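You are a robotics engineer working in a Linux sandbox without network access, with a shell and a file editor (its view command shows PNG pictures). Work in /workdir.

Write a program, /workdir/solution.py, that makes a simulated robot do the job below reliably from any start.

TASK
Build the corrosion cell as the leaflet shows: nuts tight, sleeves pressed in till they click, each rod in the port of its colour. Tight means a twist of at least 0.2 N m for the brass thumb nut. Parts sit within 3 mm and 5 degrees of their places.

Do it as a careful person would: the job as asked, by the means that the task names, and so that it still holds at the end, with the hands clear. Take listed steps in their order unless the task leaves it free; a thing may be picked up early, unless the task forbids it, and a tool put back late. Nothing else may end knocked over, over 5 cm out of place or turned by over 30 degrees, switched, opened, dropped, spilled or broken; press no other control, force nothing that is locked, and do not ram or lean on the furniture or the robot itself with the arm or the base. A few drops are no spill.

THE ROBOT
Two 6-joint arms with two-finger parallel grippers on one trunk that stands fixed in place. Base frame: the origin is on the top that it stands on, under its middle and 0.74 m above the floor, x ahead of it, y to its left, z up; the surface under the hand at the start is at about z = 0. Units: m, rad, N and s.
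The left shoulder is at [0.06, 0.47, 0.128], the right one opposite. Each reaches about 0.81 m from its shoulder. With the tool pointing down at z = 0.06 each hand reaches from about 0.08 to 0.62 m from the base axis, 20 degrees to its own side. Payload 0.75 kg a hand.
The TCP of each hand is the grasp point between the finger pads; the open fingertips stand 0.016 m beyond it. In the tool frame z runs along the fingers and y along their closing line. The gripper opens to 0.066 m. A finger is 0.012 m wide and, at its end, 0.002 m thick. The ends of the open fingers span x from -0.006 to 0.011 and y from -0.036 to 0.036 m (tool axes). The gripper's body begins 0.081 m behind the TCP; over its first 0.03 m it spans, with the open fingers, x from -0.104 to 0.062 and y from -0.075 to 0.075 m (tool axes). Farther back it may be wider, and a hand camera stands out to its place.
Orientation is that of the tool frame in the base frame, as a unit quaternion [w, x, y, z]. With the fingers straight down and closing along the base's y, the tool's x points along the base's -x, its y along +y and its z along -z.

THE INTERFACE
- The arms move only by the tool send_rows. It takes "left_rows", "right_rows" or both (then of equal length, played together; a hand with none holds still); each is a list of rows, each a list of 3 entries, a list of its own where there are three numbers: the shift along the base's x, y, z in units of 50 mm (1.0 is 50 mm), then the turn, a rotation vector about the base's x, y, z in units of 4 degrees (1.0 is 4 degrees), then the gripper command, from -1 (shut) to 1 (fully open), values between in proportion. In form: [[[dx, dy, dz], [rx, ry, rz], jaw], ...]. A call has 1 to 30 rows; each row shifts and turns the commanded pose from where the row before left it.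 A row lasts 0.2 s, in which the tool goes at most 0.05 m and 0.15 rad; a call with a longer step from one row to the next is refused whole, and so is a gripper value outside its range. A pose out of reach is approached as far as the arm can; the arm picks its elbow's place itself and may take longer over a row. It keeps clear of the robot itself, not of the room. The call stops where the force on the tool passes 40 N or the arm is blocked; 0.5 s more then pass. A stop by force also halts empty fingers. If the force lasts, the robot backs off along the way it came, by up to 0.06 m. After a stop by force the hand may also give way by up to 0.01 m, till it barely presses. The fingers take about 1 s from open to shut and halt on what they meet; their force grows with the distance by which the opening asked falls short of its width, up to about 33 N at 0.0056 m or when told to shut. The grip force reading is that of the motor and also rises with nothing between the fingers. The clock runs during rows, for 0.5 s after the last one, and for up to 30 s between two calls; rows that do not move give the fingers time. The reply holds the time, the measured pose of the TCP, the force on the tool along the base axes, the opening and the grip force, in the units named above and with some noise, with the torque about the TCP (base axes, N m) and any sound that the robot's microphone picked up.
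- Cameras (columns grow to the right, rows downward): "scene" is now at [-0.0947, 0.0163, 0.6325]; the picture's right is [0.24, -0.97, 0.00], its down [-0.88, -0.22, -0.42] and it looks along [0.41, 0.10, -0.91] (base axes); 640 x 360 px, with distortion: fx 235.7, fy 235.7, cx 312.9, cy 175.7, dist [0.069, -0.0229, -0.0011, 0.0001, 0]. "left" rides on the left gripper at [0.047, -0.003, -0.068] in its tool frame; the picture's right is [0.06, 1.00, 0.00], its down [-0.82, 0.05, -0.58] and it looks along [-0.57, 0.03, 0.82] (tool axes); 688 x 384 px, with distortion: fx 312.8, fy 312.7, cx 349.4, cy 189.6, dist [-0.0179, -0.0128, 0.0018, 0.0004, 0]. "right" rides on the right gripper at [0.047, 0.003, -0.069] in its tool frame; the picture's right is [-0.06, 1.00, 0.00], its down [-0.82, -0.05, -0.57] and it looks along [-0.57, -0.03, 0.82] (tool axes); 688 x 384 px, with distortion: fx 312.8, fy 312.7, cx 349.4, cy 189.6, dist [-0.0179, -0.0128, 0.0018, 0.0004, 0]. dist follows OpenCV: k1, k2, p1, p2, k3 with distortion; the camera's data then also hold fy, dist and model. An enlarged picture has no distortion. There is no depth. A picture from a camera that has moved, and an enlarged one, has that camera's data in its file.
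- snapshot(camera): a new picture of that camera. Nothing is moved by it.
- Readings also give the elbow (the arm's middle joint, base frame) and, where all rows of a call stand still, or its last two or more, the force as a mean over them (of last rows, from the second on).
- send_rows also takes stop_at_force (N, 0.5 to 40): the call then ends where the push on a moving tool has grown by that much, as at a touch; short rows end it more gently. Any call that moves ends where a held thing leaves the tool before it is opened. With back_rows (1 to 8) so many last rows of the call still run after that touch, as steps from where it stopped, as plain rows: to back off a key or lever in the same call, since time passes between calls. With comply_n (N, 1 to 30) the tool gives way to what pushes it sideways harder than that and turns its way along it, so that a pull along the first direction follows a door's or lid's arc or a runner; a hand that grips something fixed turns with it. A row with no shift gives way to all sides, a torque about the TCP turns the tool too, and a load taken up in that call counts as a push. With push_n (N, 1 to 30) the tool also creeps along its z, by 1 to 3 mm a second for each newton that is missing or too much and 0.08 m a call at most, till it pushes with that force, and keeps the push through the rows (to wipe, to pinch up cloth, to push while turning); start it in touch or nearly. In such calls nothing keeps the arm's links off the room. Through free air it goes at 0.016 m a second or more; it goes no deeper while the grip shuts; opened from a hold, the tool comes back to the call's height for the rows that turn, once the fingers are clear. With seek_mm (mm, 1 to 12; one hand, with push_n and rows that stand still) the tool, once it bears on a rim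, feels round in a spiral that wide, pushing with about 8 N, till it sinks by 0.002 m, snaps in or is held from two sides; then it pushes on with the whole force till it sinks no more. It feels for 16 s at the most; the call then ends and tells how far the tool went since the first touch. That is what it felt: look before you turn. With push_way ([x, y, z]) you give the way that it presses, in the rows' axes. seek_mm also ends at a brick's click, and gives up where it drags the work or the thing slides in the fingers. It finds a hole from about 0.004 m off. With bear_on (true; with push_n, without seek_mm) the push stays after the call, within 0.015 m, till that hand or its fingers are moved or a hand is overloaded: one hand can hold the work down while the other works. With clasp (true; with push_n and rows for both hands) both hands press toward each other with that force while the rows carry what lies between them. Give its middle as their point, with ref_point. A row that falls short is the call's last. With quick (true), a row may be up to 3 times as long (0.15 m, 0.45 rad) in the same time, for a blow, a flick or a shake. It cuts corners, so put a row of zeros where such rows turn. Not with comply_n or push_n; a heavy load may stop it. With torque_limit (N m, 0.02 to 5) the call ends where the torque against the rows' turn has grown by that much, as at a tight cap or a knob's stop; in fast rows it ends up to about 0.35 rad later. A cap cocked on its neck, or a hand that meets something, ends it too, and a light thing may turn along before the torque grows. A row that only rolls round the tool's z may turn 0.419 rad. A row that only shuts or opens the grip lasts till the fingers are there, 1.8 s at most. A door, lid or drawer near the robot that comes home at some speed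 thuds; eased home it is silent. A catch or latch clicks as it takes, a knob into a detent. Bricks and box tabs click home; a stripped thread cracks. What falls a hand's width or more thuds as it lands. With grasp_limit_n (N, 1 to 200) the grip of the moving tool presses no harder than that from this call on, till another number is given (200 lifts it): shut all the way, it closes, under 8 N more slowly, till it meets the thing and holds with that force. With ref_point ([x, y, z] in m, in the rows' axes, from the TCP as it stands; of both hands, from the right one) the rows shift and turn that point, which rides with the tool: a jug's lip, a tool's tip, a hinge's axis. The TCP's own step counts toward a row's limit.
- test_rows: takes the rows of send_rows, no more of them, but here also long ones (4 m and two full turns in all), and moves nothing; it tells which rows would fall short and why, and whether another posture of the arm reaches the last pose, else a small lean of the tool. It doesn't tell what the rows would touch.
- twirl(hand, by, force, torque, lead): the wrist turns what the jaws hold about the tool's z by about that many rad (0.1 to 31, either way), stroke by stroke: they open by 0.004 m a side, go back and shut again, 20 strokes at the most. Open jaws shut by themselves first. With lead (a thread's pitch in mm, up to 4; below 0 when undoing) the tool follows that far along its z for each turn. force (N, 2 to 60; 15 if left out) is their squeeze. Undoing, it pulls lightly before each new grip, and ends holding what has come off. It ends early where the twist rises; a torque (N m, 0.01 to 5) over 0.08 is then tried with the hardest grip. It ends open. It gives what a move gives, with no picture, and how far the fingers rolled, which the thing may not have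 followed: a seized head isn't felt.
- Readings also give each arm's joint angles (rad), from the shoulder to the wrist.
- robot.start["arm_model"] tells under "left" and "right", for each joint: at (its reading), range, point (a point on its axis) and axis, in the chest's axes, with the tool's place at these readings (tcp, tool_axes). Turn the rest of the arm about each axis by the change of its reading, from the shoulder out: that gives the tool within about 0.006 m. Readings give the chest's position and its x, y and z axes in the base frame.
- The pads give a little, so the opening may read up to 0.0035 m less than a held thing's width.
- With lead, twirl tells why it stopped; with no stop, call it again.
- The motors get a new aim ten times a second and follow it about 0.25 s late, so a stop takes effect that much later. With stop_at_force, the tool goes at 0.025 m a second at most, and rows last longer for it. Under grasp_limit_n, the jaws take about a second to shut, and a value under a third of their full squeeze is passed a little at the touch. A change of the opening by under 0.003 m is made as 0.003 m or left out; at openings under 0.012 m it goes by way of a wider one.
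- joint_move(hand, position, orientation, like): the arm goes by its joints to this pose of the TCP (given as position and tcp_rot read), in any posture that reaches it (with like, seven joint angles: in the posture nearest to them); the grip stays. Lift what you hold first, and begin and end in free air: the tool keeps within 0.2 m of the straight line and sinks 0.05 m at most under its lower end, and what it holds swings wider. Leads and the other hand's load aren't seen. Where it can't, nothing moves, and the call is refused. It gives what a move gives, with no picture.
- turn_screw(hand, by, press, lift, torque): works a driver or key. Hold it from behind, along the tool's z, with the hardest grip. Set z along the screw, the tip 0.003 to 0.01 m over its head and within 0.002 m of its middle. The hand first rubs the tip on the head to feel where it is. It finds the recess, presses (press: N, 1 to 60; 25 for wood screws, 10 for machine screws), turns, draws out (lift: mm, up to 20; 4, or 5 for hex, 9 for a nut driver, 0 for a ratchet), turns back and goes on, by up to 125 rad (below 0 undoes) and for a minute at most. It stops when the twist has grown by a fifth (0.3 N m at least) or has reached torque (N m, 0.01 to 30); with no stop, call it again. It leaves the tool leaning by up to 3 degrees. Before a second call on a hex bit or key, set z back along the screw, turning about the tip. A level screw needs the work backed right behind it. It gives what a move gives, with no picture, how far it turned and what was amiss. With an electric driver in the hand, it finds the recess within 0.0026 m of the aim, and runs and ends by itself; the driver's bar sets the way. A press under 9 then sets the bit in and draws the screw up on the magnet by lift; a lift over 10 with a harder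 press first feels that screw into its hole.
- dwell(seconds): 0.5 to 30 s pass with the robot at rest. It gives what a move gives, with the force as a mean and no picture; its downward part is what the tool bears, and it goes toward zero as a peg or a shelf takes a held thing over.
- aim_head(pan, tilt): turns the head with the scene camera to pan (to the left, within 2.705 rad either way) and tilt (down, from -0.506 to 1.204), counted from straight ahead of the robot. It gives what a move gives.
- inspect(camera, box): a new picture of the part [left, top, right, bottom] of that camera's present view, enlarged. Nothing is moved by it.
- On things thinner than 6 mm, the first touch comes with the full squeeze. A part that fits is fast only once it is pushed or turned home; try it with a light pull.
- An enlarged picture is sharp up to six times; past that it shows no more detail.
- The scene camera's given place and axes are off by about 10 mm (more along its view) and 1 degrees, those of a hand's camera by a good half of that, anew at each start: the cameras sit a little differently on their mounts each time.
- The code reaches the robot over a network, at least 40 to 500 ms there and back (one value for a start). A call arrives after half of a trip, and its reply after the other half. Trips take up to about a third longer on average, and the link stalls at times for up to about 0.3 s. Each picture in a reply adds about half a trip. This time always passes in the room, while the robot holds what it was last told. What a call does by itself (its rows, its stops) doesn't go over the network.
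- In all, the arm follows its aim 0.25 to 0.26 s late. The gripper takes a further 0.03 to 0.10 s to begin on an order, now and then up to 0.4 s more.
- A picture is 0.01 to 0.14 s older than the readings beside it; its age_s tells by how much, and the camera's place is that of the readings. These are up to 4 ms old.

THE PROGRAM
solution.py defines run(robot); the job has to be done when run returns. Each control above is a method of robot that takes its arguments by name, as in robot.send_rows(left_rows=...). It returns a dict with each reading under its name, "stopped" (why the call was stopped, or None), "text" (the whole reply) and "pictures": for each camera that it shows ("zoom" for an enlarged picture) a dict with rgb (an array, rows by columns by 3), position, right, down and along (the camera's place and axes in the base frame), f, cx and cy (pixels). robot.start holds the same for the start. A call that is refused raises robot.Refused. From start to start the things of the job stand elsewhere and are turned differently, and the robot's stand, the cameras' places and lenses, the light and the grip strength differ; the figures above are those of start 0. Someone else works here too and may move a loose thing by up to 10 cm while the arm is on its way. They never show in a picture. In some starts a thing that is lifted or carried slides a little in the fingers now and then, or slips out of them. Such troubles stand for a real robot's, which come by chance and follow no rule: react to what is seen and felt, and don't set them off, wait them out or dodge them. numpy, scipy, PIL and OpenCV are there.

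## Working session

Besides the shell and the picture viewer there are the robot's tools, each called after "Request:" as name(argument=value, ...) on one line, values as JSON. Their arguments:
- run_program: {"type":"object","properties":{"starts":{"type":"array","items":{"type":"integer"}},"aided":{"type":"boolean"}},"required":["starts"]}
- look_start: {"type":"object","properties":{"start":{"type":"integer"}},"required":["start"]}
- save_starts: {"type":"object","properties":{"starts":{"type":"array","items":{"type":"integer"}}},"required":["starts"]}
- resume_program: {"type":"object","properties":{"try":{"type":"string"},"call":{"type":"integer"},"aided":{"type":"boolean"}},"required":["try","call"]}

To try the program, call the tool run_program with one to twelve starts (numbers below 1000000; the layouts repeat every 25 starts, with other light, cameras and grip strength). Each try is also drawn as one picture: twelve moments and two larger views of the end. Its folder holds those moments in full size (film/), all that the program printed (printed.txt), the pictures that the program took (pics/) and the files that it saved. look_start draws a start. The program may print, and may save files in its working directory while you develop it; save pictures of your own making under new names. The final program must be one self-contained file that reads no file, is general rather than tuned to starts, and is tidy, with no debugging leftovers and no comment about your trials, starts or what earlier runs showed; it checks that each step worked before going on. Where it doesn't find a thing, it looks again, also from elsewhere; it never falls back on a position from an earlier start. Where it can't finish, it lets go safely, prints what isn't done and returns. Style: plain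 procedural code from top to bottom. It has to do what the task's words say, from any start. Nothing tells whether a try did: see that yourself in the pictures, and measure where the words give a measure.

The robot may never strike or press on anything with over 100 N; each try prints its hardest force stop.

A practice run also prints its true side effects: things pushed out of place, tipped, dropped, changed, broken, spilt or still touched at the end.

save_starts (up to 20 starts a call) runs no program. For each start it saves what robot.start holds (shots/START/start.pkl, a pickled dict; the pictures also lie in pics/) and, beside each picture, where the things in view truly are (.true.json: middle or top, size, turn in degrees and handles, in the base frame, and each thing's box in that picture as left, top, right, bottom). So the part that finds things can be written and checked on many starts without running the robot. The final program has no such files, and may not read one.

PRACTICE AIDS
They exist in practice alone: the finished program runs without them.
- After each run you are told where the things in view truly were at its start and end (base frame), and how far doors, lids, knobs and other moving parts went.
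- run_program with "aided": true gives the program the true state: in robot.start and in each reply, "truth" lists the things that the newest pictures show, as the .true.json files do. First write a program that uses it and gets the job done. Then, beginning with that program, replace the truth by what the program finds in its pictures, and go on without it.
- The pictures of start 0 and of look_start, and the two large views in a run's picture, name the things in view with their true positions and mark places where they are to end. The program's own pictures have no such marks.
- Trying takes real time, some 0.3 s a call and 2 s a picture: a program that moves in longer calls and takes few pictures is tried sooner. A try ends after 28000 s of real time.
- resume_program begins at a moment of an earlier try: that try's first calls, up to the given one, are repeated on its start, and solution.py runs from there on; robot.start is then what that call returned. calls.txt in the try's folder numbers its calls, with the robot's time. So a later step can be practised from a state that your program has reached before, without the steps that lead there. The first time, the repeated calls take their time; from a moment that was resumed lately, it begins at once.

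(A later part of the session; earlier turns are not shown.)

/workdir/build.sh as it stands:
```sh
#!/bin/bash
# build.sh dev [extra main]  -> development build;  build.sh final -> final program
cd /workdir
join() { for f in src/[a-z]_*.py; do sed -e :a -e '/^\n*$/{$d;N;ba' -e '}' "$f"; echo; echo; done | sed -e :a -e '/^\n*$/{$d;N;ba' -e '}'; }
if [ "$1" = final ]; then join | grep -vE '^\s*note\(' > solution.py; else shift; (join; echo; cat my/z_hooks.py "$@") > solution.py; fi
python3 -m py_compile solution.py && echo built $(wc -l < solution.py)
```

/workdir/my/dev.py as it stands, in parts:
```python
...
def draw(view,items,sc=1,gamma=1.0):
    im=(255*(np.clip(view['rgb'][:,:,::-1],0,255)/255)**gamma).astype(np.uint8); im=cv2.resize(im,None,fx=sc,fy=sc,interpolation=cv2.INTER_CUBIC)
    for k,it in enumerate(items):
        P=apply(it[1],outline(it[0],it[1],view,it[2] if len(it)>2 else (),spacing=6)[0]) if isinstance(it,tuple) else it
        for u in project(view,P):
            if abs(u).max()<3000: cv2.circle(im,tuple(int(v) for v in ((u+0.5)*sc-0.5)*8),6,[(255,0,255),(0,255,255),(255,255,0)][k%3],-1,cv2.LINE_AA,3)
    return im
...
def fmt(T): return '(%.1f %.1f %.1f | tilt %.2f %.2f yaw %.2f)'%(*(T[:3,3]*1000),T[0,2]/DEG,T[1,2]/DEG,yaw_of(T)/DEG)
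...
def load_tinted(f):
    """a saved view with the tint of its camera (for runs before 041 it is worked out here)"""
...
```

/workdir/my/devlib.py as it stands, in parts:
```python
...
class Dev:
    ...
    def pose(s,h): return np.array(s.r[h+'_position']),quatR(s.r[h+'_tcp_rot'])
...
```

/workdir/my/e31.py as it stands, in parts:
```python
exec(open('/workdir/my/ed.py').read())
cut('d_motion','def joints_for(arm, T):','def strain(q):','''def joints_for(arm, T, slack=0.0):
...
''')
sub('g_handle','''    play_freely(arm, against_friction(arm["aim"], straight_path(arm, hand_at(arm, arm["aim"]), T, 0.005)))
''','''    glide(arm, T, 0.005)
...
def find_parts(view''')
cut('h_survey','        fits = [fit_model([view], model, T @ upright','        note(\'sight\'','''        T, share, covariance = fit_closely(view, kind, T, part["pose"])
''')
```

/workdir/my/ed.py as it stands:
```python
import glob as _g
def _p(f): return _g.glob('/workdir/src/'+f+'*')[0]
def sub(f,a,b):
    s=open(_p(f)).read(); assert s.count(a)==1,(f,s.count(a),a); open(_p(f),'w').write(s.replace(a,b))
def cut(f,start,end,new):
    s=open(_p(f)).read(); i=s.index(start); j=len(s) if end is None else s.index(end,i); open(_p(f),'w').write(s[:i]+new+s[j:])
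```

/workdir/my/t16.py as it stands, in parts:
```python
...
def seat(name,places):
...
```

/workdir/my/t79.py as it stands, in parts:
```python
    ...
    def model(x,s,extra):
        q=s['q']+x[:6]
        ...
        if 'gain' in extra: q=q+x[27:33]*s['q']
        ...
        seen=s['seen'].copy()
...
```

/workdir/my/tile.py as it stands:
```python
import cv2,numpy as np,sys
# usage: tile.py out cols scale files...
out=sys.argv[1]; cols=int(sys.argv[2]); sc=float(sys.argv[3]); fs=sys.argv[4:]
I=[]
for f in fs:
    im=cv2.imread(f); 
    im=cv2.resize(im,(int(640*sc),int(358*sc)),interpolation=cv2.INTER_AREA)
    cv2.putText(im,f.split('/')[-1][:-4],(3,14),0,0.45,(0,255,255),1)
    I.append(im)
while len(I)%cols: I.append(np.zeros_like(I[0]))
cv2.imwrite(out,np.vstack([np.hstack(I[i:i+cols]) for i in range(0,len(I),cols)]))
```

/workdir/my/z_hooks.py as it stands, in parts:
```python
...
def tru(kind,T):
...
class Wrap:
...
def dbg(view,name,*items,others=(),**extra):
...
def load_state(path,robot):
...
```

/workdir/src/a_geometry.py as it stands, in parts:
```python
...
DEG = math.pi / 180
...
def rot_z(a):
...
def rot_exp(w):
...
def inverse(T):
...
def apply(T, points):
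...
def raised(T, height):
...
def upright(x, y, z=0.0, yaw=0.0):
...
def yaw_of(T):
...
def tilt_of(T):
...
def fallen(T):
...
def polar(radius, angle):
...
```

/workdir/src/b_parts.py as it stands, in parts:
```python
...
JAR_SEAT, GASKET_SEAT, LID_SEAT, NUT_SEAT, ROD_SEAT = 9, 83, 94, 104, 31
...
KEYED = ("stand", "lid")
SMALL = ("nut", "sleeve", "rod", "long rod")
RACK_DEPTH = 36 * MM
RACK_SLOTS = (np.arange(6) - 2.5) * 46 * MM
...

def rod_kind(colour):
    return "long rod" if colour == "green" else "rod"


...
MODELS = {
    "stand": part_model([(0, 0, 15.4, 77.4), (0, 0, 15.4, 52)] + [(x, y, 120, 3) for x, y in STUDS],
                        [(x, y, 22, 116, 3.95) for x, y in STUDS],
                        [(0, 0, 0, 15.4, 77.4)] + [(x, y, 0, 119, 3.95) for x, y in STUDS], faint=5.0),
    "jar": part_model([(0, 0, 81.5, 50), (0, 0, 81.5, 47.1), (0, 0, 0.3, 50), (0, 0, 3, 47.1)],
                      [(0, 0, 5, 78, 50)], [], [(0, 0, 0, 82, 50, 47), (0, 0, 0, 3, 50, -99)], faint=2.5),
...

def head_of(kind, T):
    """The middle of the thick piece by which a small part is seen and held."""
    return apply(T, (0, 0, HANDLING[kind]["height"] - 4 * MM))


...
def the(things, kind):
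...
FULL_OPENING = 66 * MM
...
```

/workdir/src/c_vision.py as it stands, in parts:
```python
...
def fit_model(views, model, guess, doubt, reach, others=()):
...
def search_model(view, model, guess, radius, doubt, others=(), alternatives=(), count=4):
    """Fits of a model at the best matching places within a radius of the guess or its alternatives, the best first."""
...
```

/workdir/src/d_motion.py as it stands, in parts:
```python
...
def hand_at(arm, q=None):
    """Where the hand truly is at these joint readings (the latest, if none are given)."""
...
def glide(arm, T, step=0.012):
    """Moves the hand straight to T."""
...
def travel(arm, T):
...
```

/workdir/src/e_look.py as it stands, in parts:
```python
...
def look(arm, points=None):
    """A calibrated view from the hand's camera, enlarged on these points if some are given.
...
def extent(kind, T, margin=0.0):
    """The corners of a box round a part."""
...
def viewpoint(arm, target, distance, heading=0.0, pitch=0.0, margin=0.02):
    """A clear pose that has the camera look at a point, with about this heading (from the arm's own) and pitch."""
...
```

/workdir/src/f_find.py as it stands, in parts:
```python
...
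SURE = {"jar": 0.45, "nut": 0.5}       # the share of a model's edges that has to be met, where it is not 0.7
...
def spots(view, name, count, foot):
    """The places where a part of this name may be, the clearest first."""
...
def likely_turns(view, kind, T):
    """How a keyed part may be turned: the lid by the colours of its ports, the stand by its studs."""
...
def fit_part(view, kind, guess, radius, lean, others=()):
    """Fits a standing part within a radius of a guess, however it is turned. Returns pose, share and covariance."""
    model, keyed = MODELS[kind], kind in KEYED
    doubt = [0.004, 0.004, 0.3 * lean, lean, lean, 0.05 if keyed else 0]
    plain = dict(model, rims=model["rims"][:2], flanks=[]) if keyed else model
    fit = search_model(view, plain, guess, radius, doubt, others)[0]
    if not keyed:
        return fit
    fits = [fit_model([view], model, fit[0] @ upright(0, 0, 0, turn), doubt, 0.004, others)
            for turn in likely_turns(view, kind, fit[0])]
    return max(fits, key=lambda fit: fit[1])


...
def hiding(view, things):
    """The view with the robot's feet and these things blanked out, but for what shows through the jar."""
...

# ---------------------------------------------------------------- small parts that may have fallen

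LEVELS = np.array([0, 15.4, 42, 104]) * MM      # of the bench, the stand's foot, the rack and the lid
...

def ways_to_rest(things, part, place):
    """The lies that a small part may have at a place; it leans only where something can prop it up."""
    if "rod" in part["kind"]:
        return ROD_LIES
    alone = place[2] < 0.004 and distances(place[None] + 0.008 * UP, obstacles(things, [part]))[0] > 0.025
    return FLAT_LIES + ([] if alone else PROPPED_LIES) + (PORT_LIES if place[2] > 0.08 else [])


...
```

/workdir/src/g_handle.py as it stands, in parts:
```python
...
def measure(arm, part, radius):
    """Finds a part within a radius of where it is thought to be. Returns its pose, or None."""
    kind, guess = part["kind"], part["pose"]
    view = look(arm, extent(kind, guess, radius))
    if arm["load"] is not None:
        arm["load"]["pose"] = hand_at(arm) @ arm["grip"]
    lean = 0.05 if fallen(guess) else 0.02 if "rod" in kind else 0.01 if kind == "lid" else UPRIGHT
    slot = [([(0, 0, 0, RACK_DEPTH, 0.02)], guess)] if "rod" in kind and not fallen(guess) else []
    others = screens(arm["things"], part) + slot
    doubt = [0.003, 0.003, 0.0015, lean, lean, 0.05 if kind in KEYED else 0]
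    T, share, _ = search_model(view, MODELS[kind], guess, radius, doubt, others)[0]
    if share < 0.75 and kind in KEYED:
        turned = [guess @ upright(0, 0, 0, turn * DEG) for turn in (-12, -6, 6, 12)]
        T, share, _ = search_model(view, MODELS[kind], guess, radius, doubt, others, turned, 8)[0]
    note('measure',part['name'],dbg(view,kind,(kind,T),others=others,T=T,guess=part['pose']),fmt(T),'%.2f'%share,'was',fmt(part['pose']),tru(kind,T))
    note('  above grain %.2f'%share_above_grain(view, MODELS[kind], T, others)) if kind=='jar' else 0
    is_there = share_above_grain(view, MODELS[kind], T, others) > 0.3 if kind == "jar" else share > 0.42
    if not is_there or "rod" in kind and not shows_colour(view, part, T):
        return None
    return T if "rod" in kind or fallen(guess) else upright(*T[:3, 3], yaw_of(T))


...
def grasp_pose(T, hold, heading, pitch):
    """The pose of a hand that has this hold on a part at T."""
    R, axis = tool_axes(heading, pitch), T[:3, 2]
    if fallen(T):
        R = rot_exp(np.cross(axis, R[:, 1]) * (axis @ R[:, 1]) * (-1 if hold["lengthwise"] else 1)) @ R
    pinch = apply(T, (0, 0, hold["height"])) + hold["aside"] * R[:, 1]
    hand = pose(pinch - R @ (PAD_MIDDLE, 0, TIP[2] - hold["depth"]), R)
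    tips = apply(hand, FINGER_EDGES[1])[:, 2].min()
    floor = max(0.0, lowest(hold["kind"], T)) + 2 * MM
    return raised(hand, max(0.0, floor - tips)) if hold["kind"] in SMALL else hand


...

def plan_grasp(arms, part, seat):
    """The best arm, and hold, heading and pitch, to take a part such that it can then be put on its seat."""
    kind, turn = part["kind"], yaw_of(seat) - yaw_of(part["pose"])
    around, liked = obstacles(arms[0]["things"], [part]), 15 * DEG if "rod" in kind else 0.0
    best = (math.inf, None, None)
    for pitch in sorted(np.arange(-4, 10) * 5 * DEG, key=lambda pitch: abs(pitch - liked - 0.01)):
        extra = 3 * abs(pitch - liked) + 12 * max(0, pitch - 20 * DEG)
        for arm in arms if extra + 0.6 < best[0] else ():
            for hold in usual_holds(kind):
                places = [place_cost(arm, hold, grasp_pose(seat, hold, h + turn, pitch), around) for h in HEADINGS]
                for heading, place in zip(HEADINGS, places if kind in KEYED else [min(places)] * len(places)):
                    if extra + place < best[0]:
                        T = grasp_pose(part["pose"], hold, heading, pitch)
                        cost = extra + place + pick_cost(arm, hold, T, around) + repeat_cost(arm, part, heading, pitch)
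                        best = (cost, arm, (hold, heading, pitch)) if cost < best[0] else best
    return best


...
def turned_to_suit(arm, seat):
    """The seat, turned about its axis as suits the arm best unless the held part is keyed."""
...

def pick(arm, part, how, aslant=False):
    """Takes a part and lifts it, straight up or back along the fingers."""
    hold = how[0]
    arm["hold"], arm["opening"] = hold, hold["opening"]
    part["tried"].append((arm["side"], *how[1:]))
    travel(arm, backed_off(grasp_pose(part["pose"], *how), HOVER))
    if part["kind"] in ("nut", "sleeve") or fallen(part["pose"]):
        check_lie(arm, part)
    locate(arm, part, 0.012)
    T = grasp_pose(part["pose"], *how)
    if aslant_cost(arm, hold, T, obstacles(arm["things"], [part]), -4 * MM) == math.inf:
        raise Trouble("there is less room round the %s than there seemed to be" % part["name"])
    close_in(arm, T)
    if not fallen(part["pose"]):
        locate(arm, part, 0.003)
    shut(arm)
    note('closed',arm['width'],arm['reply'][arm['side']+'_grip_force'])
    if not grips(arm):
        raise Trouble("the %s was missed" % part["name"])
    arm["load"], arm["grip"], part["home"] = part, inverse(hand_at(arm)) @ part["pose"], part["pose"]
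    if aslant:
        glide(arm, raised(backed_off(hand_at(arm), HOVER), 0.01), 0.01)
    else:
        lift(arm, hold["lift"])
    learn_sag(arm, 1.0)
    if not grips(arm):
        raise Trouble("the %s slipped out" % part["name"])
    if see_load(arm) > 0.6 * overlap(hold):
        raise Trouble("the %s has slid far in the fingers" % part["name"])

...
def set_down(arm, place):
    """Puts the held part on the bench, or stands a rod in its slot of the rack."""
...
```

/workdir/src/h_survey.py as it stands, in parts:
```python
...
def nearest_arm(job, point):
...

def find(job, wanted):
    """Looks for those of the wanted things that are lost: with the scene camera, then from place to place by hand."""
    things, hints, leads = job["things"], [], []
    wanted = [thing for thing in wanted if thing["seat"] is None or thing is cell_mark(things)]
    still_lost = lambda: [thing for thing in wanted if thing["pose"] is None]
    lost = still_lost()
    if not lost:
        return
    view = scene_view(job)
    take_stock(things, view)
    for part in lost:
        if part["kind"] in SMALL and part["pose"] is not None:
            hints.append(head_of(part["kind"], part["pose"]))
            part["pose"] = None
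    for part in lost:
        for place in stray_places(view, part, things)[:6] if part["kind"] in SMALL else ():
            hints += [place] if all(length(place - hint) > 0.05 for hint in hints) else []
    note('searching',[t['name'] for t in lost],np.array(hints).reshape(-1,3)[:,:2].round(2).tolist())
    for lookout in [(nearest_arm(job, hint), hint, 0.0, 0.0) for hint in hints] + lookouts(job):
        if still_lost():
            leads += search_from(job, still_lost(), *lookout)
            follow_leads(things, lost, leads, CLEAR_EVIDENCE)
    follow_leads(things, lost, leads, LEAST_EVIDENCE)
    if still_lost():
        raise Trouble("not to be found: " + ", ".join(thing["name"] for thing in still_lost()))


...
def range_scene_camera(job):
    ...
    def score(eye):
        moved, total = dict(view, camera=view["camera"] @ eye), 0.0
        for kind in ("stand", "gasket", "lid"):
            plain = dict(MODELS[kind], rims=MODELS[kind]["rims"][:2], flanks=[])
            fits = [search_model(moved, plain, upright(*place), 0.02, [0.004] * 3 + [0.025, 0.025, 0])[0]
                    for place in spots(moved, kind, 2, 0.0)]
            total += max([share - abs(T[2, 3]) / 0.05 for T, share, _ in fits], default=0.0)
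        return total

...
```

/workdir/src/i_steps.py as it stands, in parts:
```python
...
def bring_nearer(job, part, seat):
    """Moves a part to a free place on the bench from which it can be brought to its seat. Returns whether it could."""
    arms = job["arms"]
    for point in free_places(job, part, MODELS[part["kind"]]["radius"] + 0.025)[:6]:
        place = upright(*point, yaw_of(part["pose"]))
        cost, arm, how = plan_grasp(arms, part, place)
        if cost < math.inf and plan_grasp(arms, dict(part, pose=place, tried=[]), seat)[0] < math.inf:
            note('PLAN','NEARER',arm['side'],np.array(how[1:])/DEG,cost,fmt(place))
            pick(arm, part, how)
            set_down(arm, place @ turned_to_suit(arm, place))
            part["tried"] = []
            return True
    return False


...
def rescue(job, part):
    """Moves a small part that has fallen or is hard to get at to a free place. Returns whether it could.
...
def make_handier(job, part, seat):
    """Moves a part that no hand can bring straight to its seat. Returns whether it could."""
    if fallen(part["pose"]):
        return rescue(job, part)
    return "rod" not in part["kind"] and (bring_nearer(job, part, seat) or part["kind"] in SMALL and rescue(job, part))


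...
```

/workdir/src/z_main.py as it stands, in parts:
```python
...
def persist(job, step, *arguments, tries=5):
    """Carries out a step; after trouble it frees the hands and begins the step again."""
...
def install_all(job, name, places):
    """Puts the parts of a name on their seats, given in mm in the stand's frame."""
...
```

```bash
cd /workdir; cat > my/e32.py <<'EOF'
exec(open('/workdir/my/ed.py').read())
sub('b_parts','''SMALL = ("nut", "sleeve", "rod", "long rod")
''','''LARGE = ("jar", "gasket", "lid")
SMALL = ("nut", "sleeve", "rod", "long rod")
''')
sub('b_parts','''def head_of(kind, T):''','''def askew(kind, T):
    """Whether a large part leans, as it does when it has come down on something."""
    return kind in LARGE and tilt_of(T) > 1.5 * DEG


def head_of(kind, T):''')
sub('b_parts','''def rod_kind(colour):''','''def plain(kind):
    """A part's model without what tells how it is turned."""
    return dict(MODELS[kind], rims=MODELS[kind]["rims"][:2], flanks=[]) if kind in KEYED else MODELS[kind]


def rod_kind(colour):''')
sub('f_find','''    plain = dict(model, rims=model["rims"][:2], flanks=[]) if keyed else model
    fit = search_model(view, plain, guess, radius, doubt, others)[0]
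''','''    fit = search_model(view, plain(kind), guess, radius, doubt, others)[0]
''')
sub('h_survey','''            plain = dict(MODELS[kind], rims=MODELS[kind]["rims"][:2], flanks=[])
            fits = [search_model(moved, plain, upright''','''            fits = [search_model(moved, plain(kind), upright''')
sub('f_find','''# ---------------------------------------------------------------- small parts that may have fallen
''','''# ---------------------------------------------------------------- parts that may have fallen
''')
sub('f_find','''def ways_to_rest(things, part, place):''','''def fit_askew(views, kind, places):
    """Fits a large part that lies near one of these places, however it leans. Returns its pose and its share."""
    tilts = ((0, 1), (0.3, 6), (0.65, 10), (1.0, 12))[:1 if kind == "jar" else None]
    leans = [rot_exp(polar(tilt, a) + (0,)) for tilt, count in tilts for a in np.arange(count) * 2 * math.pi / count]
    fits = [fit_model(views, plain(kind), pose(place, R), [0.015] * 3 + [0.15, 0.15, 0], 0.015)
            for place in places for R in leans]
    fits.sort(key=lambda fit: -fit[1])
    if kind in KEYED:
        fits = [fit_model(views, MODELS[kind], T @ upright(0, 0, 0, turn), [0.004] * 3 + [0.05] * 3, 0.004)
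                for T, _, _ in fits[:8] for turn in likely_turns(views[0], kind, T)]
    return max(fits, key=lambda fit: fit[1])[:2]


def ways_to_rest(things, part, place):''')
sub('h_survey','''def find(job, wanted):''','''def find_askew(job, view, part):
    """Looks, from afar and then from two sides, whether a large part has come down on something."""
    things, kind, flat, views = job["things"], part["kind"], part["pose"], []
    view, cell = hiding(view, [the(things, "leaflet")]), the(things, "stand")["pose"]
    places = [(*spot, level) for level in (0, 0.04, 0.08, 0.12) for spot in spots(view, kind, 1, level)]
    places = places if kind != "jar" else [] if cell is None or flat is not None else [apply(cell, (0, 0, 0.012))]
    if not places:
        return
    T, share = fit_askew([view], kind, places)
    note('askew from afar',kind,dbg(view,'afar_'+kind,(kind,T),T=T,places=places),fmt(T),'%.2f'%share,tru(kind,T))
    arm, part["pose"] = nearest_arm(job, T[:3, 3]), T if share > 0.3 else flat
    arm["opening"] = FULL_OPENING
    try:
        for heading in (-0.8, 0.8):
            travel(arm, viewpoint(arm, T[:3, 3], 0.26, heading, 0.2, 0.04))
            views.append(look(arm, extent(kind, T, 0.02)))
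    finally:
        part["pose"] = flat
    T, share = fit_askew(views, kind, [T[:3, 3]])
    note('askew',kind,[dbg(v,'askew_'+kind,(kind,T),T=T) for v in views],fmt(T),'%.2f'%share,tru(kind,T))
    if share > 0.7 * SURE.get(kind, 0.7):
        part["pose"] = T if askew(kind, T) else upright(*T[:3, 3], yaw_of(T))


def find(job, wanted):''')
sub('h_survey','''            part["pose"] = None
    for part in lost:
''','''            part["pose"] = None
        elif part["kind"] in LARGE and part["tried"]:
            find_askew(job, view, part)
    for part in lost:
''')
sub('g_handle','''    lean = 0.05 if fallen(guess) else 0.02 if''','''    leans = fallen(guess) or askew(kind, guess)
    lean = 0.05 if leans else 0.02 if''')
sub('g_handle','''    return T if "rod" in kind or fallen(guess) else upright''','''    return T if "rod" in kind or leans else upright''')
sub('g_handle','''    if fallen(T):
        R = rot_exp(np.cross''','''    if askew(hold["kind"], T):
        R = T[:3, :3] @ rot_z(-yaw_of(T)) @ R
    elif fallen(T):
        R = rot_exp(np.cross''')
sub('g_handle','''    if part["kind"] in ("nut", "sleeve") or fallen(part["pose"]):
        check_lie''','''    if part["kind"] in ("nut", "sleeve") or "rod" in part["kind"] and fallen(part["pose"]):
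        check_lie''')
sub('i_steps','''            pick(arm, part, how)
            set_down(arm, place @ turned_to_suit(arm, place))
            part["tried"] = []
''','''            pick(arm, part, how)
            part["home"] = place @ turned_to_suit(arm, place)
            set_down(arm, part["home"])
            part["tried"] = []
''')
sub('i_steps','''    if not fallen(part["pose"]):
        return plan_grasp(arms, part, seat)
''','''    if part["kind"] in LARGE and (askew(part["kind"], part["pose"]) or part["pose"][2, 3] > 0.006):
        return math.inf, None, None
    if not fallen(part["pose"]):
        return plan_grasp(arms, part, seat)
''')
sub('i_steps','''    if fallen(part["pose"]):
        return rescue(job, part)
''','''    if part["kind"] in SMALL and fallen(part["pose"]):
        return rescue(job, part)
''')
EOF
python3 my/e32.py && ./build.sh dev && cat > my/t_askew.py <<'EOF'
exec(open('/workdir/my/dev.py').read())
import time
note=lambda *a:None
v=load_tinted('/workdir/runs/059_start258/dbg/038_scene.pkl')
job=pickle.load(open('/workdir/runs/059_start258/states/153.pkl','rb'))['job']; things=job['things']
v=hiding(v,[the(things,'leaflet')]); kind='lid'
t=time.time(); places=[(*s,l) for l in (0,.04,.08,.12) for s in spots(v,kind,1,l)]; print(np.array(places)*1e3,time.time()-t)
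T,share=fit_askew([v],kind,places); print(fmt(T),share,time.time()-t, fmt(the(things,'stand')['pose']))
im=draw(v,[(MODELS[kind],T)]); cv2.imwrite('/workdir/my/a.png',im[150:600,800:1400])
EOF
python3 my/t_askew.py
```

```text
built 2632
[[348.   8.   0.]
 [332.  10.  40.]
 [304.   8.  80.]
 [276.  10. 120.]] 1.0310978889465332
(279.4 9.2 113.7 | tilt -10.15 -4.46 yaw 88.58) 0.9646799116997793 5.535524129867554 (280.0 7.8 0.2 | tilt 0.00 0.00 yaw 86.52)
```

```bash
cd /workdir; cat > my/y8.py <<'EOF'
def run(robot):
    robot=Wrap(robot)
    job=load_state('/workdir/runs/059_start258/states/153.pkl',robot)
    try: install_all(job, "lid", [(0, 0, LID_SEAT)])
    except Trouble as t: print(t)
    persist(job,clear_the_hands)
EOF
./build.sh dev my/y8.py
```

```text
built 2638
```

Request:
resume_program(try="059_start258", call=153)

```text
start 258: the program ran to its end; ended at 902 s after 182 calls; force stops 0; side effects: none; picture: runs/060_start258/film.png
truly, at the start (base frame, m): cell stand middle [0.279, 0.002, 0.06], turned -5.0 degrees; glass jar middle [0.284, 0.18, 0.041], turned -65.0 degrees; orange rim gasket middle [0.432, 0.207, 0.006], turned -86.0 degrees; white cell lid middle [0.326, 0.382, 0.014], turned 174.0 degrees; green specimen rod middle [0.394, -0.308, 0.077], turned -93.0 degrees; purple gas tube middle [0.388, -0.4, 0.068], turned -93.0 degrees; red graphite rod middle [0.401, -0.171, 0.068], turned -93.0 degrees; red graphite rod middle [0.391, -0.354, 0.068], turned -93.0 degrees; blue reference electrode middle [0.396, -0.262, 0.068], turned -93.0 degrees; yellow temperature probe middle [0.399, -0.216, 0.068], turned -93.0 degrees; brass thumb nut middle [0.358, -0.504, 0.008], turned -88.0 degrees; brass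 thumb nut middle [0.281, -0.306, 0.008], turned 49.0 degrees; brass thumb nut middle [0.293, -0.167, 0.008], turned -159.0 degrees; black port sleeve middle [0.251, -0.375, 0.012], turned -37.0 degrees; black port sleeve middle [0.467, -0.324, 0.012], turned 2.0 degrees; black port sleeve middle [0.405, 0.023, 0.012], turned 118.0 degrees
truly, at the end (base frame, m): cell stand middle [0.279, 0.002, 0.06], turned -5.0 degrees; glass jar middle [0.279, 0.001, 0.05], turned -123.0 degrees; orange rim gasket middle [0.28, 0.002, 0.089], turned -149.0 degrees; white cell lid middle [0.275, 0.003, 0.128], turned -3.0 degrees; green specimen rod middle [0.394, -0.308, 0.077], turned -93.0 degrees; purple gas tube middle [0.388, -0.4, 0.068], turned -93.0 degrees; red graphite rod middle [0.401, -0.171, 0.068], turned -93.0 degrees; red graphite rod middle [0.391, -0.354, 0.068], turned -93.0 degrees; blue reference electrode middle [0.396, -0.262, 0.068], turned -93.0 degrees; yellow temperature probe middle [0.399, -0.216, 0.068], turned -93.0 degrees; brass thumb nut middle [0.358, -0.504, 0.008], turned -88.0 degrees; brass thumb nut middle [0.281, -0.306, 0.008], turned 49.0 degrees; brass thumb nut middle [0.293, -0.167, 0.008], turned -159.0 degrees; black port sleeve middle [0.251, -0.375, 0.012], turned -37.0 degrees; black port sleeve middle [0.467, -0.324, 0.012], turned 2.0 degrees; black port sleeve middle [0.405, 0.023, 0.012], turned 118.0 degrees
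Trouble: no hand can bring the lid to its place
Trouble: no hand can bring the lid to its place
Trouble: no hand can bring the lid to its place
Trouble: no hand can bring the lid to its place
Trouble: no hand can bring the lid to its place
Trouble: no hand can bring the lid to its place
Trouble: no hand can bring the lid to its place
Trouble: no hand can bring the lid to its place
Trouble: no hand can bring the lid to its place
Trouble: no hand can bring the lid to its place
a step failed 10 times
```

```bash
cd /workdir; head -20 runs/060_start258/log.txt | cut -c1-220; d=runs/060_start258/dbg; ls $d | head; python3 my/tile.py my/a.png 2 1.0 $d/003_askew_lid.jpg $d/004_askew_lid.jpg
```

```text
[153|0|196] STEP install_next ['lid'] 
[167|288|208] scene view #1
[167|288|209]   spot lid [386.   8.] (387.8 17.4 -1.2 | tilt 0.4 0.3 yaw 63.0) 0.20
[167|288|210]   spot lid [ 374. -560.] (376.4 -579.8 1.9 | tilt 0.3 0.1 yaw 0.2) 0.06
[167|288|210]   spot lid [ 498. -620.] (506.8 -635.0 1.3 | tilt -0.7 -0.2 yaw 1.2) 0.18
[167|288|210]   spot lid [ 362. -126.] (355.2 -150.9 1.7 | tilt 0.1 -0.1 yaw -26.9) 0.09
[167|288|216] askew from afar lid #2 (279.4 9.2 113.6 | tilt -10.2 -4.5 yaw 88.6) 0.96 
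[172|311|232] askew lid ['#3', '#4'] (278.5 8.9 114.3 | tilt -10.1 -4.5 yaw 88.4) 0.88 
[172|311|232] searching ['lid'] []
[172|311|232] PLAN lid None None inf 0
[172|311|244] PLAN lid None None inf 1
[172|311|255] PLAN lid None None inf 2
[172|311|265] TROUBLE no hand can bring the lid to its place File "solution.py", line 2274, in install_next
[174|344|283] STEP install_next ['lid'] 
[185|350|292] scene view #5
[185|350|293]   spot lid [386.   8.] (387.9 17.4 -1.2 | tilt 0.4 0.3 yaw 63.0) 0.20
[185|350|293]   spot lid [ 374. -560.] (376.0 -580.5 3.3 | tilt -0.1 0.1 yaw -0.5) 0.07
[185|350|293]   spot lid [ 498. -620.] (507.1 -634.6 0.8 | tilt -0.7 -0.5 yaw 0.9) 0.15
[185|350|293]   spot lid [ 362. -126.] (366.6 -143.9 0.4 | tilt 0.2 -0.1 yaw -0.1) 0.09
[185|350|297] askew from afar lid #6 (279.4 9.2 113.6 | tilt -10.2 -4.5 yaw 88.6) 0.96 
001_scene.jpg
001_scene.pkl
002_afar_lid.jpg
002_afar_lid.pkl
003_askew_lid.jpg
003_askew_lid.pkl
004_askew_lid.jpg
004_askew_lid.pkl
005_scene.jpg
005_scene.pkl
```

View /workdir/my/a.png

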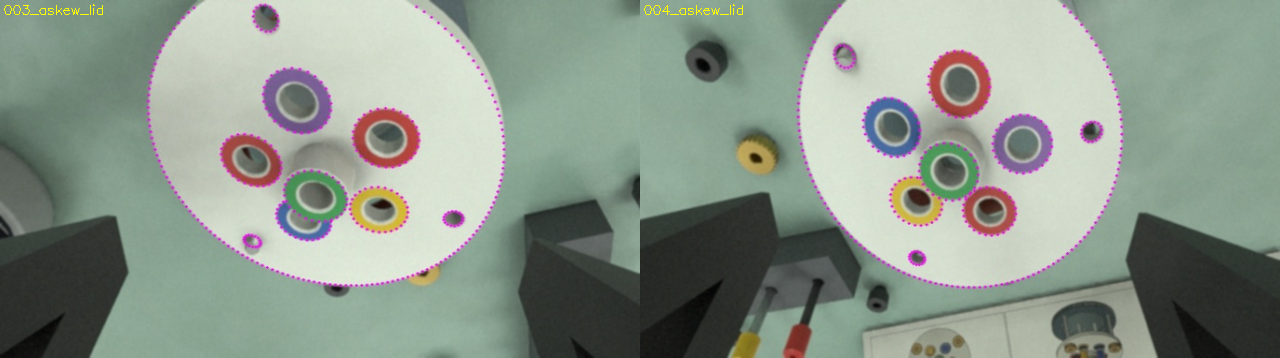

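```bash
cd /workdir; cat > my/e33.py <<'EOF'
exec(open('/workdir/my/ed.py').read())
sub('g_handle','''def plan_grasp(arms, part, seat):
    """The best arm, and hold, heading and pitch, to take a part such that it can then be put on its seat."""
    kind, turn = part["kind"], yaw_of(seat) - yaw_of(part["pose"])
''','''def plan_grasp(arms, part, start, seat):
    """The best arm, and hold, heading and pitch, to take a part at one pose such that it can then be put at another."""
    kind, turn = part["kind"], yaw_of(seat) - yaw_of(start)
''')
sub('g_handle','''T = grasp_pose(part["pose"], hold, heading, pitch)
                        cost''','''T = grasp_pose(start, hold, heading, pitch)
                        cost''')
sub('i_steps','''plan_grasp(arms, part, place)
        if cost < math.inf and plan_grasp(arms, dict(part, pose=place, tried=[]), seat)[0] < math.inf:''','''plan_grasp(arms, part, part["pose"], place)
        if cost < math.inf and plan_grasp(arms, part, place, seat)[0] < math.inf:''')
sub('i_steps','''        return plan_grasp(arms, part, seat)''','''        return plan_grasp(arms, part, part["pose"], seat)''')
EOF
python3 my/e33.py; grep -n "plan_grasp" src/*.py my/*.py | grep -v "^my/e" | cut -c1-150; ./build.sh dev my/y8.py
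```

```text
src/g_handle.py:159:def plan_grasp(arms, part, start, seat):
src/i_steps.py:78:        cost, arm, how = plan_grasp(arms, part, part["pose"], place)
src/i_steps.py:79:        if cost < math.inf and plan_grasp(arms, part, place, seat)[0] < math.inf:
src/i_steps.py:126:        return plan_grasp(arms, part, part["pose"], seat)
my/t15.py:28:                part=in_turn(job,known,seats[i:i+len(known)])[0]; c,arm,how=plan_grasp(job['arms'],part,st['pose']@seats[i])
my/t18.py:23:    part=pair_off(job,parts,seats); c,arm,how=plan_grasp(job['arms'],part,stand['pose']@seats[0]); print(run,c,np.array(how[:2])/DEG,'lea
my/t78.py:9:    c,a,how=plan_grasp(job['arms'],part,seat); print(c,a and (a['side'],np.array(how[1:])/DEG))
my/x12.py:6:    c,arm,how=plan_grasp([R],nut,S,rise,[0]); note('plan',c,np.array(how)*57.3)
my/x14.py:9:    c,arm,how=plan_grasp([R],sl,S,rise,[0]); note('plan',c,np.array(how)*57.3)
my/x15.py:7:    c,arm,how=plan_grasp([R],rod,S,rise,[15*DEG]); note('plan',c,np.array(how)*57.3)
my/x16.py:19:        c,arm,how=plan_grasp([R],rod,rod['pose'],0.05,[0]); pick(R,rod,how)
my/x3.py:3:    c,arm,how=plan_grasp(arms,part,seat,rise,np.array([0,10,20,30,40])*DEG); note('plan',part['kind'],c,arm['side'],np.array(how)*57.3)
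my/x6.py:6:    c,arm,how=plan_grasp([L],lid,S,rise,np.array([0,10,20,30,40])*DEG); note('plan',c,np.array(how)*57.3)
my/x7.py:6:    c,arm,how=plan_grasp([R],nut,S,rise,[0]); note('plan',c,np.array(how)*57.3)
my/y3.py:8:    cost,arm,how=plan_grasp(job['arms'],part,upright(x,y,0.05 if 'rod' in part['kind'] else 0)); pick(arm,part,how)
built 2638
```

Request:
resume_program(try="059_start258", call=153)

```text
start 258: the program ran to its end; ended at 467 s after 98 calls; force stops 0; side effects: none; picture: runs/061_start258/film.png
truly, at the start (base frame, m): cell stand middle [0.279, 0.002, 0.06], turned -5.0 degrees; glass jar middle [0.284, 0.18, 0.041], turned -65.0 degrees; orange rim gasket middle [0.432, 0.207, 0.006], turned -86.0 degrees; white cell lid middle [0.326, 0.382, 0.014], turned 174.0 degrees; green specimen rod middle [0.394, -0.308, 0.077], turned -93.0 degrees; purple gas tube middle [0.388, -0.4, 0.068], turned -93.0 degrees; red graphite rod middle [0.401, -0.171, 0.068], turned -93.0 degrees; red graphite rod middle [0.391, -0.354, 0.068], turned -93.0 degrees; blue reference electrode middle [0.396, -0.262, 0.068], turned -93.0 degrees; yellow temperature probe middle [0.399, -0.216, 0.068], turned -93.0 degrees; brass thumb nut middle [0.358, -0.504, 0.008], turned -88.0 degrees; brass thumb nut middle [0.281, -0.306, 0.008], turned 49.0 degrees; brass thumb nut middle [0.293, -0.167, 0.008], turned -159.0 degrees; black port sleeve middle [0.251, -0.375, 0.012], turned -37.0 degrees; black port sleeve middle [0.467, -0.324, 0.012], turned 2.0 degrees; black port sleeve middle [0.405, 0.023, 0.012], turned 118.0 degrees
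truly, at the end (base frame, m): cell stand middle [0.271, -0.004, 0.06], turned -4.0 degrees; glass jar middle [0.271, -0.004, 0.05], turned -121.0 degrees; orange rim gasket middle [0.271, -0.004, 0.089], turned -147.0 degrees; white cell lid middle [0.271, -0.003, 0.108], turned -4.0 degrees; green specimen rod middle [0.394, -0.308, 0.077], turned -93.0 degrees; purple gas tube middle [0.388, -0.4, 0.068], turned -93.0 degrees; red graphite rod middle [0.401, -0.171, 0.068], turned -93.0 degrees; red graphite rod middle [0.391, -0.354, 0.068], turned -93.0 degrees; blue reference electrode middle [0.396, -0.262, 0.068], turned -93.0 degrees; yellow temperature probe middle [0.399, -0.216, 0.068], turned -93.0 degrees; brass thumb nut middle [0.358, -0.504, 0.008], turned -88.0 degrees; brass thumb nut middle [0.281, -0.306, 0.008], turned 49.0 degrees; brass thumb nut middle [0.293, -0.167, 0.008], turned -159.0 degrees; black port sleeve middle [0.251, -0.375, 0.012], turned -37.0 degrees; black port sleeve middle [0.467, -0.324, 0.012], turned 2.0 degrees; black port sleeve middle [0.405, 0.023, 0.012], turned 118.0 degrees
Trouble: the lid has slid far in the fingers
Trouble: the right arm was stopped on its way: stopped in row 3 (right hand): the held thing left the tool; the commanded pose is now the measured one
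```

```bash
cd /workdir; cat runs/061_start258/log.txt | grep -v "  spot" | cut -c1-220
```

```text
[153|0|0] STEP install_next ['lid'] 
[167|288|14] scene view #1
[167|288|24] askew from afar lid #2 (279.4 9.2 113.7 | tilt -10.1 -4.5 yaw 88.6) 0.96 
[172|313|43] askew lid ['#3', '#4'] (278.5 8.9 114.4 | tilt -10.2 -4.5 yaw 88.4) 0.90 
[172|313|43] searching ['lid'] []
[172|313|43] PLAN lid None None inf 0
[172|313|44] PLAN NEARER right [80.  0.] 0.7702859278319716 (120.0 -120.0 0.0 | tilt 0.0 0.0 yaw 88.4)
[175|329|54] measure lid #5 (279.2 9.4 114.5 | tilt -10.0 -4.4 yaw 88.4) 0.97 was (278.5 8.9 114.4 | tilt -10.2 -4.5 yaw 88.4) 
[179|335|57] closed in (-0.1 -1.0 -0.4 | tilt 0.1 -0.1 yaw 0.0)
[180|336|58] closed 0.0281 32.1
[182|338|63] load lid #6 0.86 [ 1.   -0.88  9.43  0.49 -3.87  1.04] (275.6 4.2 118.0 | tilt -9.0 -4.6 yaw 87.8) 
[182|338|63] TROUBLE the lid has slid far in the fingers File "solution.py", line 1713, in pick
[183|340|65]    > send_rows F [3.2, 10.4, 5.0] w 0.0 | stopped in row 3 (right hand): the held thing left the tool; the commanded pose is now the measured one
[183|340|65] TROUBLE the right arm was stopped on its way: stopped in row 3 (right hand): the held thing left the tool; the commanded pose is now the measured one File "solution.py", line 831, in play_freely
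[185|343|66] STEP install_next ['lid'] 
[198|351|78] scene view #7
[198|351|87] askew from afar lid #8 (272.7 2.0 93.3 | tilt -0.0 -0.0 yaw 87.6) 0.93 
[203|377|105] askew lid ['#9', '#10'] (272.0 2.3 93.6 | tilt -0.0 -0.1 yaw 87.4) 0.68 
[203|377|105] searching ['lid'] []
[203|377|105] PLAN lid None None inf 0
[203|377|107] PLAN NEARER right [30.  0.] 0.9246230476911382 (120.0 -120.0 0.0 | tilt 0.0 0.0 yaw 87.4)
[206|393|118] measure lid #11 (272.3 2.1 94.1 | tilt 0.1 0.2 yaw 87.4) 0.91 was (272.0 2.3 93.6 | tilt 0.0 0.0 yaw 87.4) 
[212|402|123] closed in (-0.2 0.4 0.5 | tilt -0.1 -0.1 yaw -0.0)
[213|402|124] measure lid #12 (272.0 1.7 94.0 | tilt 0.1 0.2 yaw 87.4) 0.88 was (272.3 2.1 94.1 | tilt 0.0 0.0 yaw 87.4) 
[214|403|126] closed 0.0281 32.6
[216|405|130] load lid #13 0.90 [-0.77 -1.53  0.45 -0.3   0.14 -0.09] (272.8 0.7 131.1 | tilt 0.3 0.3 yaw 87.7) 
[218|410|136] load lid #14 0.89 [ 0.01 -0.06 -0.01 -0.14 -0.05 -0.02] (119.2 -115.5 43.8 | tilt -0.0 -1.0 yaw 87.3) 
[220|414|140] set down [-1.66 -3.76  0.03] [-1.2 -8.2  1.6]
[223|418|145] PLAN lid right [80.  0.] 0.8194648599275829 0
[225|422|149] measure stand #15 (272.7 2.1 -0.0 | tilt 0.0 -0.1 yaw 87.6) 0.65 was (280.0 7.8 0.2 | tilt 0.0 0.0 yaw 86.5) 
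[227|428|153] measure lid #16 (118.3 -122.1 -0.2 | tilt 0.2 -0.0 yaw 87.1) 0.94 was (120.0 -120.0 0.0 | tilt 0.0 0.0 yaw 87.4) 
[230|432|156] closed in (-0.6 0.6 0.7 | tilt -0.2 0.1 yaw -0.1)
[231|432|157] measure lid #17 (117.9 -122.3 0.0 | tilt 0.2 -0.1 yaw 87.1) 0.90 was (118.3 -122.1 -0.2 | tilt 0.0 0.0 yaw 87.1) 
[232|434|158] closed 0.0281 32.5
[234|436|161] load lid #18 0.93 [ 0.73 -0.65 -0.26 -0.18 -0.12 -0.01] (117.5 -123.9 37.6 | tilt 0.3 -0.1 yaw 87.2) 
[236|441|167] load lid #19 0.93 [-0.   -0.02 -0.03 -0.06  0.03 -0.  ] (270.1 2.8 146.1 | tilt 0.1 -0.2 yaw 87.6) 
[239|445|172] load lid #20 0.94 [ 0.    0.    0.    0.01 -0.    0.  ] (272.7 4.7 126.8 | tilt -0.4 -0.9 yaw 87.5) 
[239|445|172] line_up [-0.   2.5] 6.8 [  1.69   9.94 -13.13   0.58   2.32   2.5 ]
[241|447|174] line_up [-1.15 -1.23] 5.7 [ 1.51 -5.58  7.21 -1.01  0.16  1.52]
[243|450|177] line_up [ 0.14 -0.17] 1.9 [-0.46  4.97  1.9   0.21 -1.36 -2.01]
[244|452|179] dipped to -12.0 of -10.0 [  0.99  -1.1  -11.96] [-1.5 -3.7 -6. ]
[245|454|182] sink -0.7 [ 4.8 10.8  2.7] 0.0281
[245|454|182] lowered to -0.7 [ 0.47 -0.55 -0.74] drift [0. 0. 0.]
[250|460|190] measure lid #21 (273.2 2.3 94.1 | tilt 0.0 -0.1 yaw 87.6) 0.99 was (272.7 2.1 94.0 | tilt 0.0 0.0 yaw 87.6) 
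[250|460|190] seated lid [0.49 0.13 0.11]
[250|460|190] STEP clear_the_hands [] 
```

View /workdir/runs/061_start258/film.png

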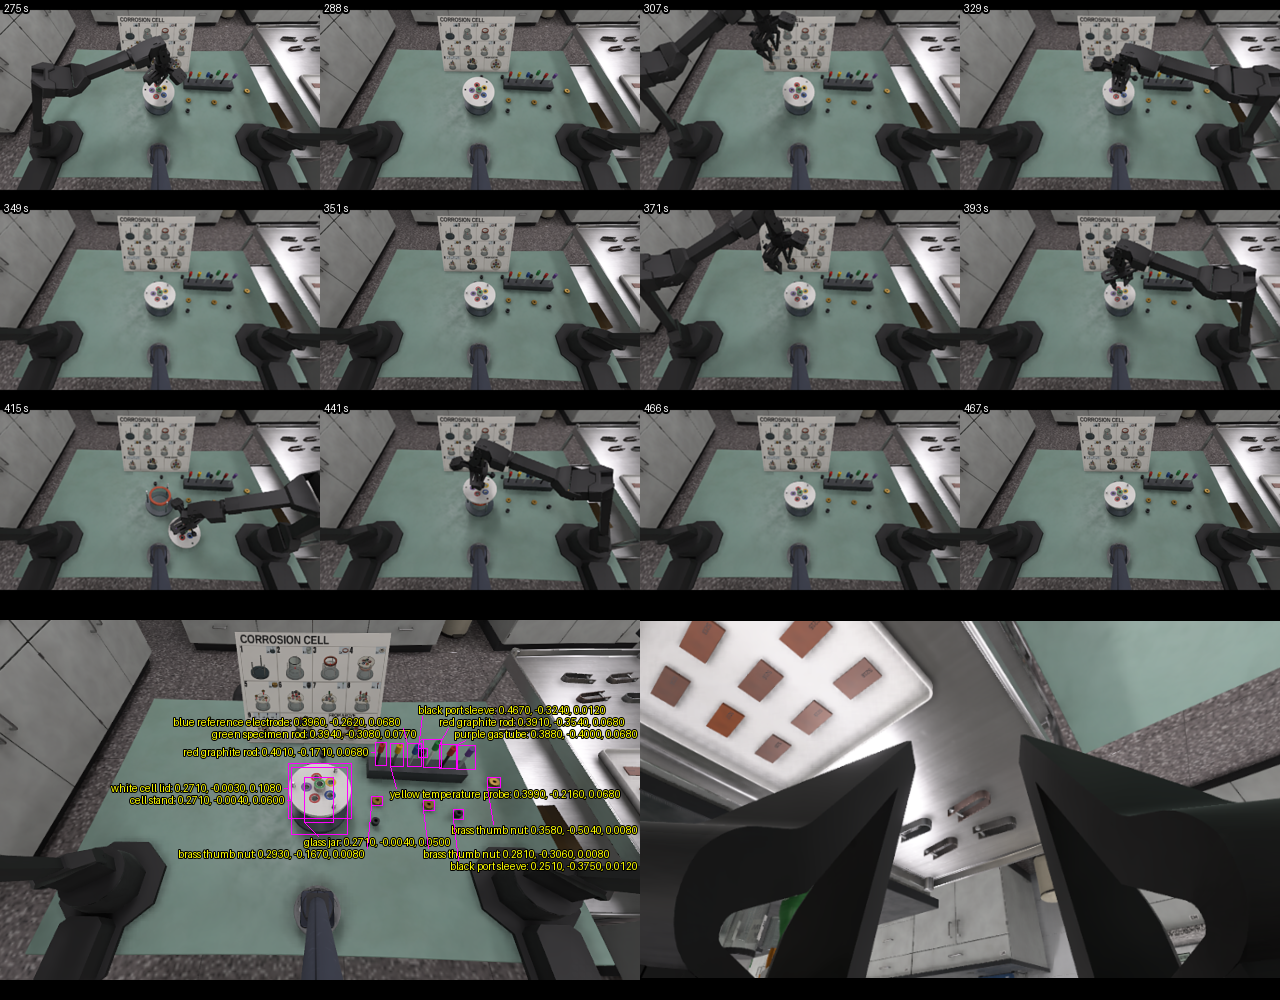

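```bash
cd /workdir; cat > my/e34.py <<'EOF'
exec(open('/workdir/my/ed.py').read())
sub('g_handle','''def pick(arm, part, how, aslant=False):''','''def level_out(arm):
    """Raises the low side of a held part that lies askew, lest it jam on a stud."""
    T, radius = arm["load"]["pose"], MODELS[arm["load"]["kind"]]["radius"]
    level = raised(upright(*T[:3, 3], yaw_of(T)), 0.7 * radius * math.sin(tilt_of(T)))
    glide(arm, level @ inverse(arm["grip"]), 0.004)
    note('levelled',fmt(hand_at(arm)@arm['grip']),arm['force'])


def pick(arm, part, how, aslant=False):''')
sub('g_handle','''    if aslant:
        glide(''','''    if askew(part["kind"], part["pose"]):
        level_out(arm)
    if aslant:
        glide(''')
EOF
python3 my/e34.py; ./build.sh dev my/y8.py
```

```text
built 2648
```

Request:
resume_program(try="059_start258", call=153)

```text
start 258: the program ran to its end; ended at 406 s after 66 calls; force stops 0; side effects: none; picture: runs/062_start258/film.png
truly, at the start (base frame, m): cell stand middle [0.279, 0.002, 0.06], turned -5.0 degrees; glass jar middle [0.284, 0.18, 0.041], turned -65.0 degrees; orange rim gasket middle [0.432, 0.207, 0.006], turned -86.0 degrees; white cell lid middle [0.326, 0.382, 0.014], turned 174.0 degrees; green specimen rod middle [0.394, -0.308, 0.077], turned -93.0 degrees; purple gas tube middle [0.388, -0.4, 0.068], turned -93.0 degrees; red graphite rod middle [0.401, -0.171, 0.068], turned -93.0 degrees; red graphite rod middle [0.391, -0.354, 0.068], turned -93.0 degrees; blue reference electrode middle [0.396, -0.262, 0.068], turned -93.0 degrees; yellow temperature probe middle [0.399, -0.216, 0.068], turned -93.0 degrees; brass thumb nut middle [0.358, -0.504, 0.008], turned -88.0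 degrees; brass thumb nut middle [0.281, -0.306, 0.008], turned 49.0 degrees; brass thumb nut middle [0.293, -0.167, 0.008], turned -159.0 degrees; black port sleeve middle [0.251, -0.375, 0.012], turned -37.0 degrees; black port sleeve middle [0.467, -0.324, 0.012], turned 2.0 degrees; black port sleeve middle [0.405, 0.023, 0.012], turned 118.0 degrees
truly, at the end (base frame, m): cell stand middle [0.279, 0.002, 0.06], turned -5.0 degrees; glass jar middle [0.279, 0.001, 0.05], turned -123.0 degrees; orange rim gasket middle [0.28, 0.002, 0.089], turned -149.0 degrees; white cell lid middle [0.279, 0.002, 0.108], turned -5.0 degrees; green specimen rod middle [0.394, -0.308, 0.077], turned -93.0 degrees; purple gas tube middle [0.388, -0.4, 0.068], turned -93.0 degrees; red graphite rod middle [0.401, -0.171, 0.068], turned -93.0 degrees; red graphite rod middle [0.391, -0.354, 0.068], turned -93.0 degrees; blue reference electrode middle [0.396, -0.262, 0.068], turned -93.0 degrees; yellow temperature probe middle [0.399, -0.216, 0.068], turned -93.0 degrees; brass thumb nut middle [0.358, -0.504, 0.008], turned -88.0 degrees; brass thumb nut middle [0.281, -0.306, 0.008], turned 49.0 degrees; brass thumb nut middle [0.293, -0.167, 0.008], turned -159.0 degrees; black port sleeve middle [0.251, -0.375, 0.012], turned -37.0 degrees; black port sleeve middle [0.467, -0.324, 0.012], turned 2.0 degrees; black port sleeve middle [0.405, 0.023, 0.012], turned 118.0 degrees
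```

```bash
cd /workdir; cat runs/062_start258/log.txt | grep -v "  spot" | cut -c1-200 | head -30
```

```text
[153|0|0] STEP install_next ['lid'] 
[167|288|11] scene view #1
[167|288|20] askew from afar lid #2 (279.4 9.2 113.7 | tilt -10.1 -4.5 yaw 88.6) 0.96 
[172|313|36] askew lid ['#3', '#4'] (278.5 8.8 114.5 | tilt -10.2 -4.5 yaw 88.5) 0.65 
[172|313|36] searching ['lid'] []
[172|313|36] PLAN lid None None inf 0
[172|313|36] PLAN NEARER right [80.  0.] 0.7703547375988486 (120.0 -120.0 0.0 | tilt 0.0 0.0 yaw 88.5)
[175|328|46] measure lid #5 (279.3 9.3 114.4 | tilt -10.0 -4.4 yaw 88.4) 0.97 was (278.5 8.8 114.5 | tilt -10.2 -4.5 yaw 88.5) 
[179|334|49] closed in (0.4 -0.1 -0.4 | tilt 0.1 0.0 yaw 0.0)
[180|336|50] closed 0.0281 31.9
[181|339|54] levelled (278.8 8.5 121.7 | tilt 0.0 0.6 yaw 88.2) [-2.4 -6.4 -6.4]
[183|340|56] load lid #6 0.90 [-0.06 -0.55 -0.45  1.17 -1.34  0.27] (278.9 8.1 161.4 | tilt -1.3 -0.2 yaw 88.0) 
[185|346|63] load lid #7 0.94 [-0.    0.02  0.04  0.04 -0.04  0.01] (120.0 -115.1 41.4 | tilt -0.2 -0.5 yaw 88.3) 
[187|350|66] set down [ 0.43 -3.29 -0.16] [-0.9 -4.1  2.1]
[190|355|70] PLAN lid right [80.  0.] 0.8194018758961792 0
[192|359|74] measure stand #8 (280.7 7.8 0.1 | tilt 0.0 -0.1 yaw 86.4) 0.72 was (280.0 7.8 0.2 | tilt 0.0 0.0 yaw 86.5) 
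[194|364|77] measure lid #9 (119.1 -122.1 -0.1 | tilt 0.2 -0.0 yaw 88.5) 0.94 was (120.0 -120.0 0.0 | tilt 0.0 0.0 yaw 88.5) 
[196|368|79] closed in (0.9 -0.7 -0.5 | tilt -0.0 0.0 yaw -0.1)
[197|368|80] measure lid #10 (119.1 -122.1 -0.1 | tilt 0.2 -0.1 yaw 88.5) 0.91 was (119.1 -122.1 -0.1 | tilt 0.0 0.0 yaw 88.5) 
[198|370|81] closed 0.0281 31.9
[200|371|83] load lid #11 0.94 [ 0.88 -0.69 -0.16 -0.2  -0.03  0.01] (118.1 -124.4 38.9 | tilt 0.3 0.2 yaw 88.8) 
[202|377|89] load lid #12 0.96 [ 0.06 -0.02  6.28 -0.01  0.09  0.42] (277.8 8.7 139.3 | tilt 0.0 -0.1 yaw 85.9) 
[205|381|92] load lid #13 0.95 [-0.04 -0.    0.09  0.01  0.02  0.01] (280.1 7.2 127.0 | tilt -0.3 -0.3 yaw 86.6) 
[205|381|92] line_up [-0.62 -0.72] 6.9 [ 1.56  3.45 -2.55 -2.35  6.19 -1.33]
[207|384|95] line_up [-0.25  0.57] 5.4 [ 0.97 -0.04 -1.17 -0.2  -0.71 -2.52]
[209|386|97] line_up [0.5  0.47] 6.2 [ 0.42 -3.35  1.75 -2.01 -4.16 -3.34]
[211|388|99] line_up [-0.28 -0.61] 5.2 [ 0.79 -3.14  4.7  -1.77 -1.26  4.13]
[212|391|101] dipped to -10.2 of -10.0 [  0.99  -1.3  -10.24] [ 5.5  9.4 -0.2]
[213|392|103] sink -0.9 [2.7 7.8 0.8] 0.0281
[213|392|103] lowered to -0.9 [ 1.2  -0.85 -0.86] drift [0. 0. 0.]
```

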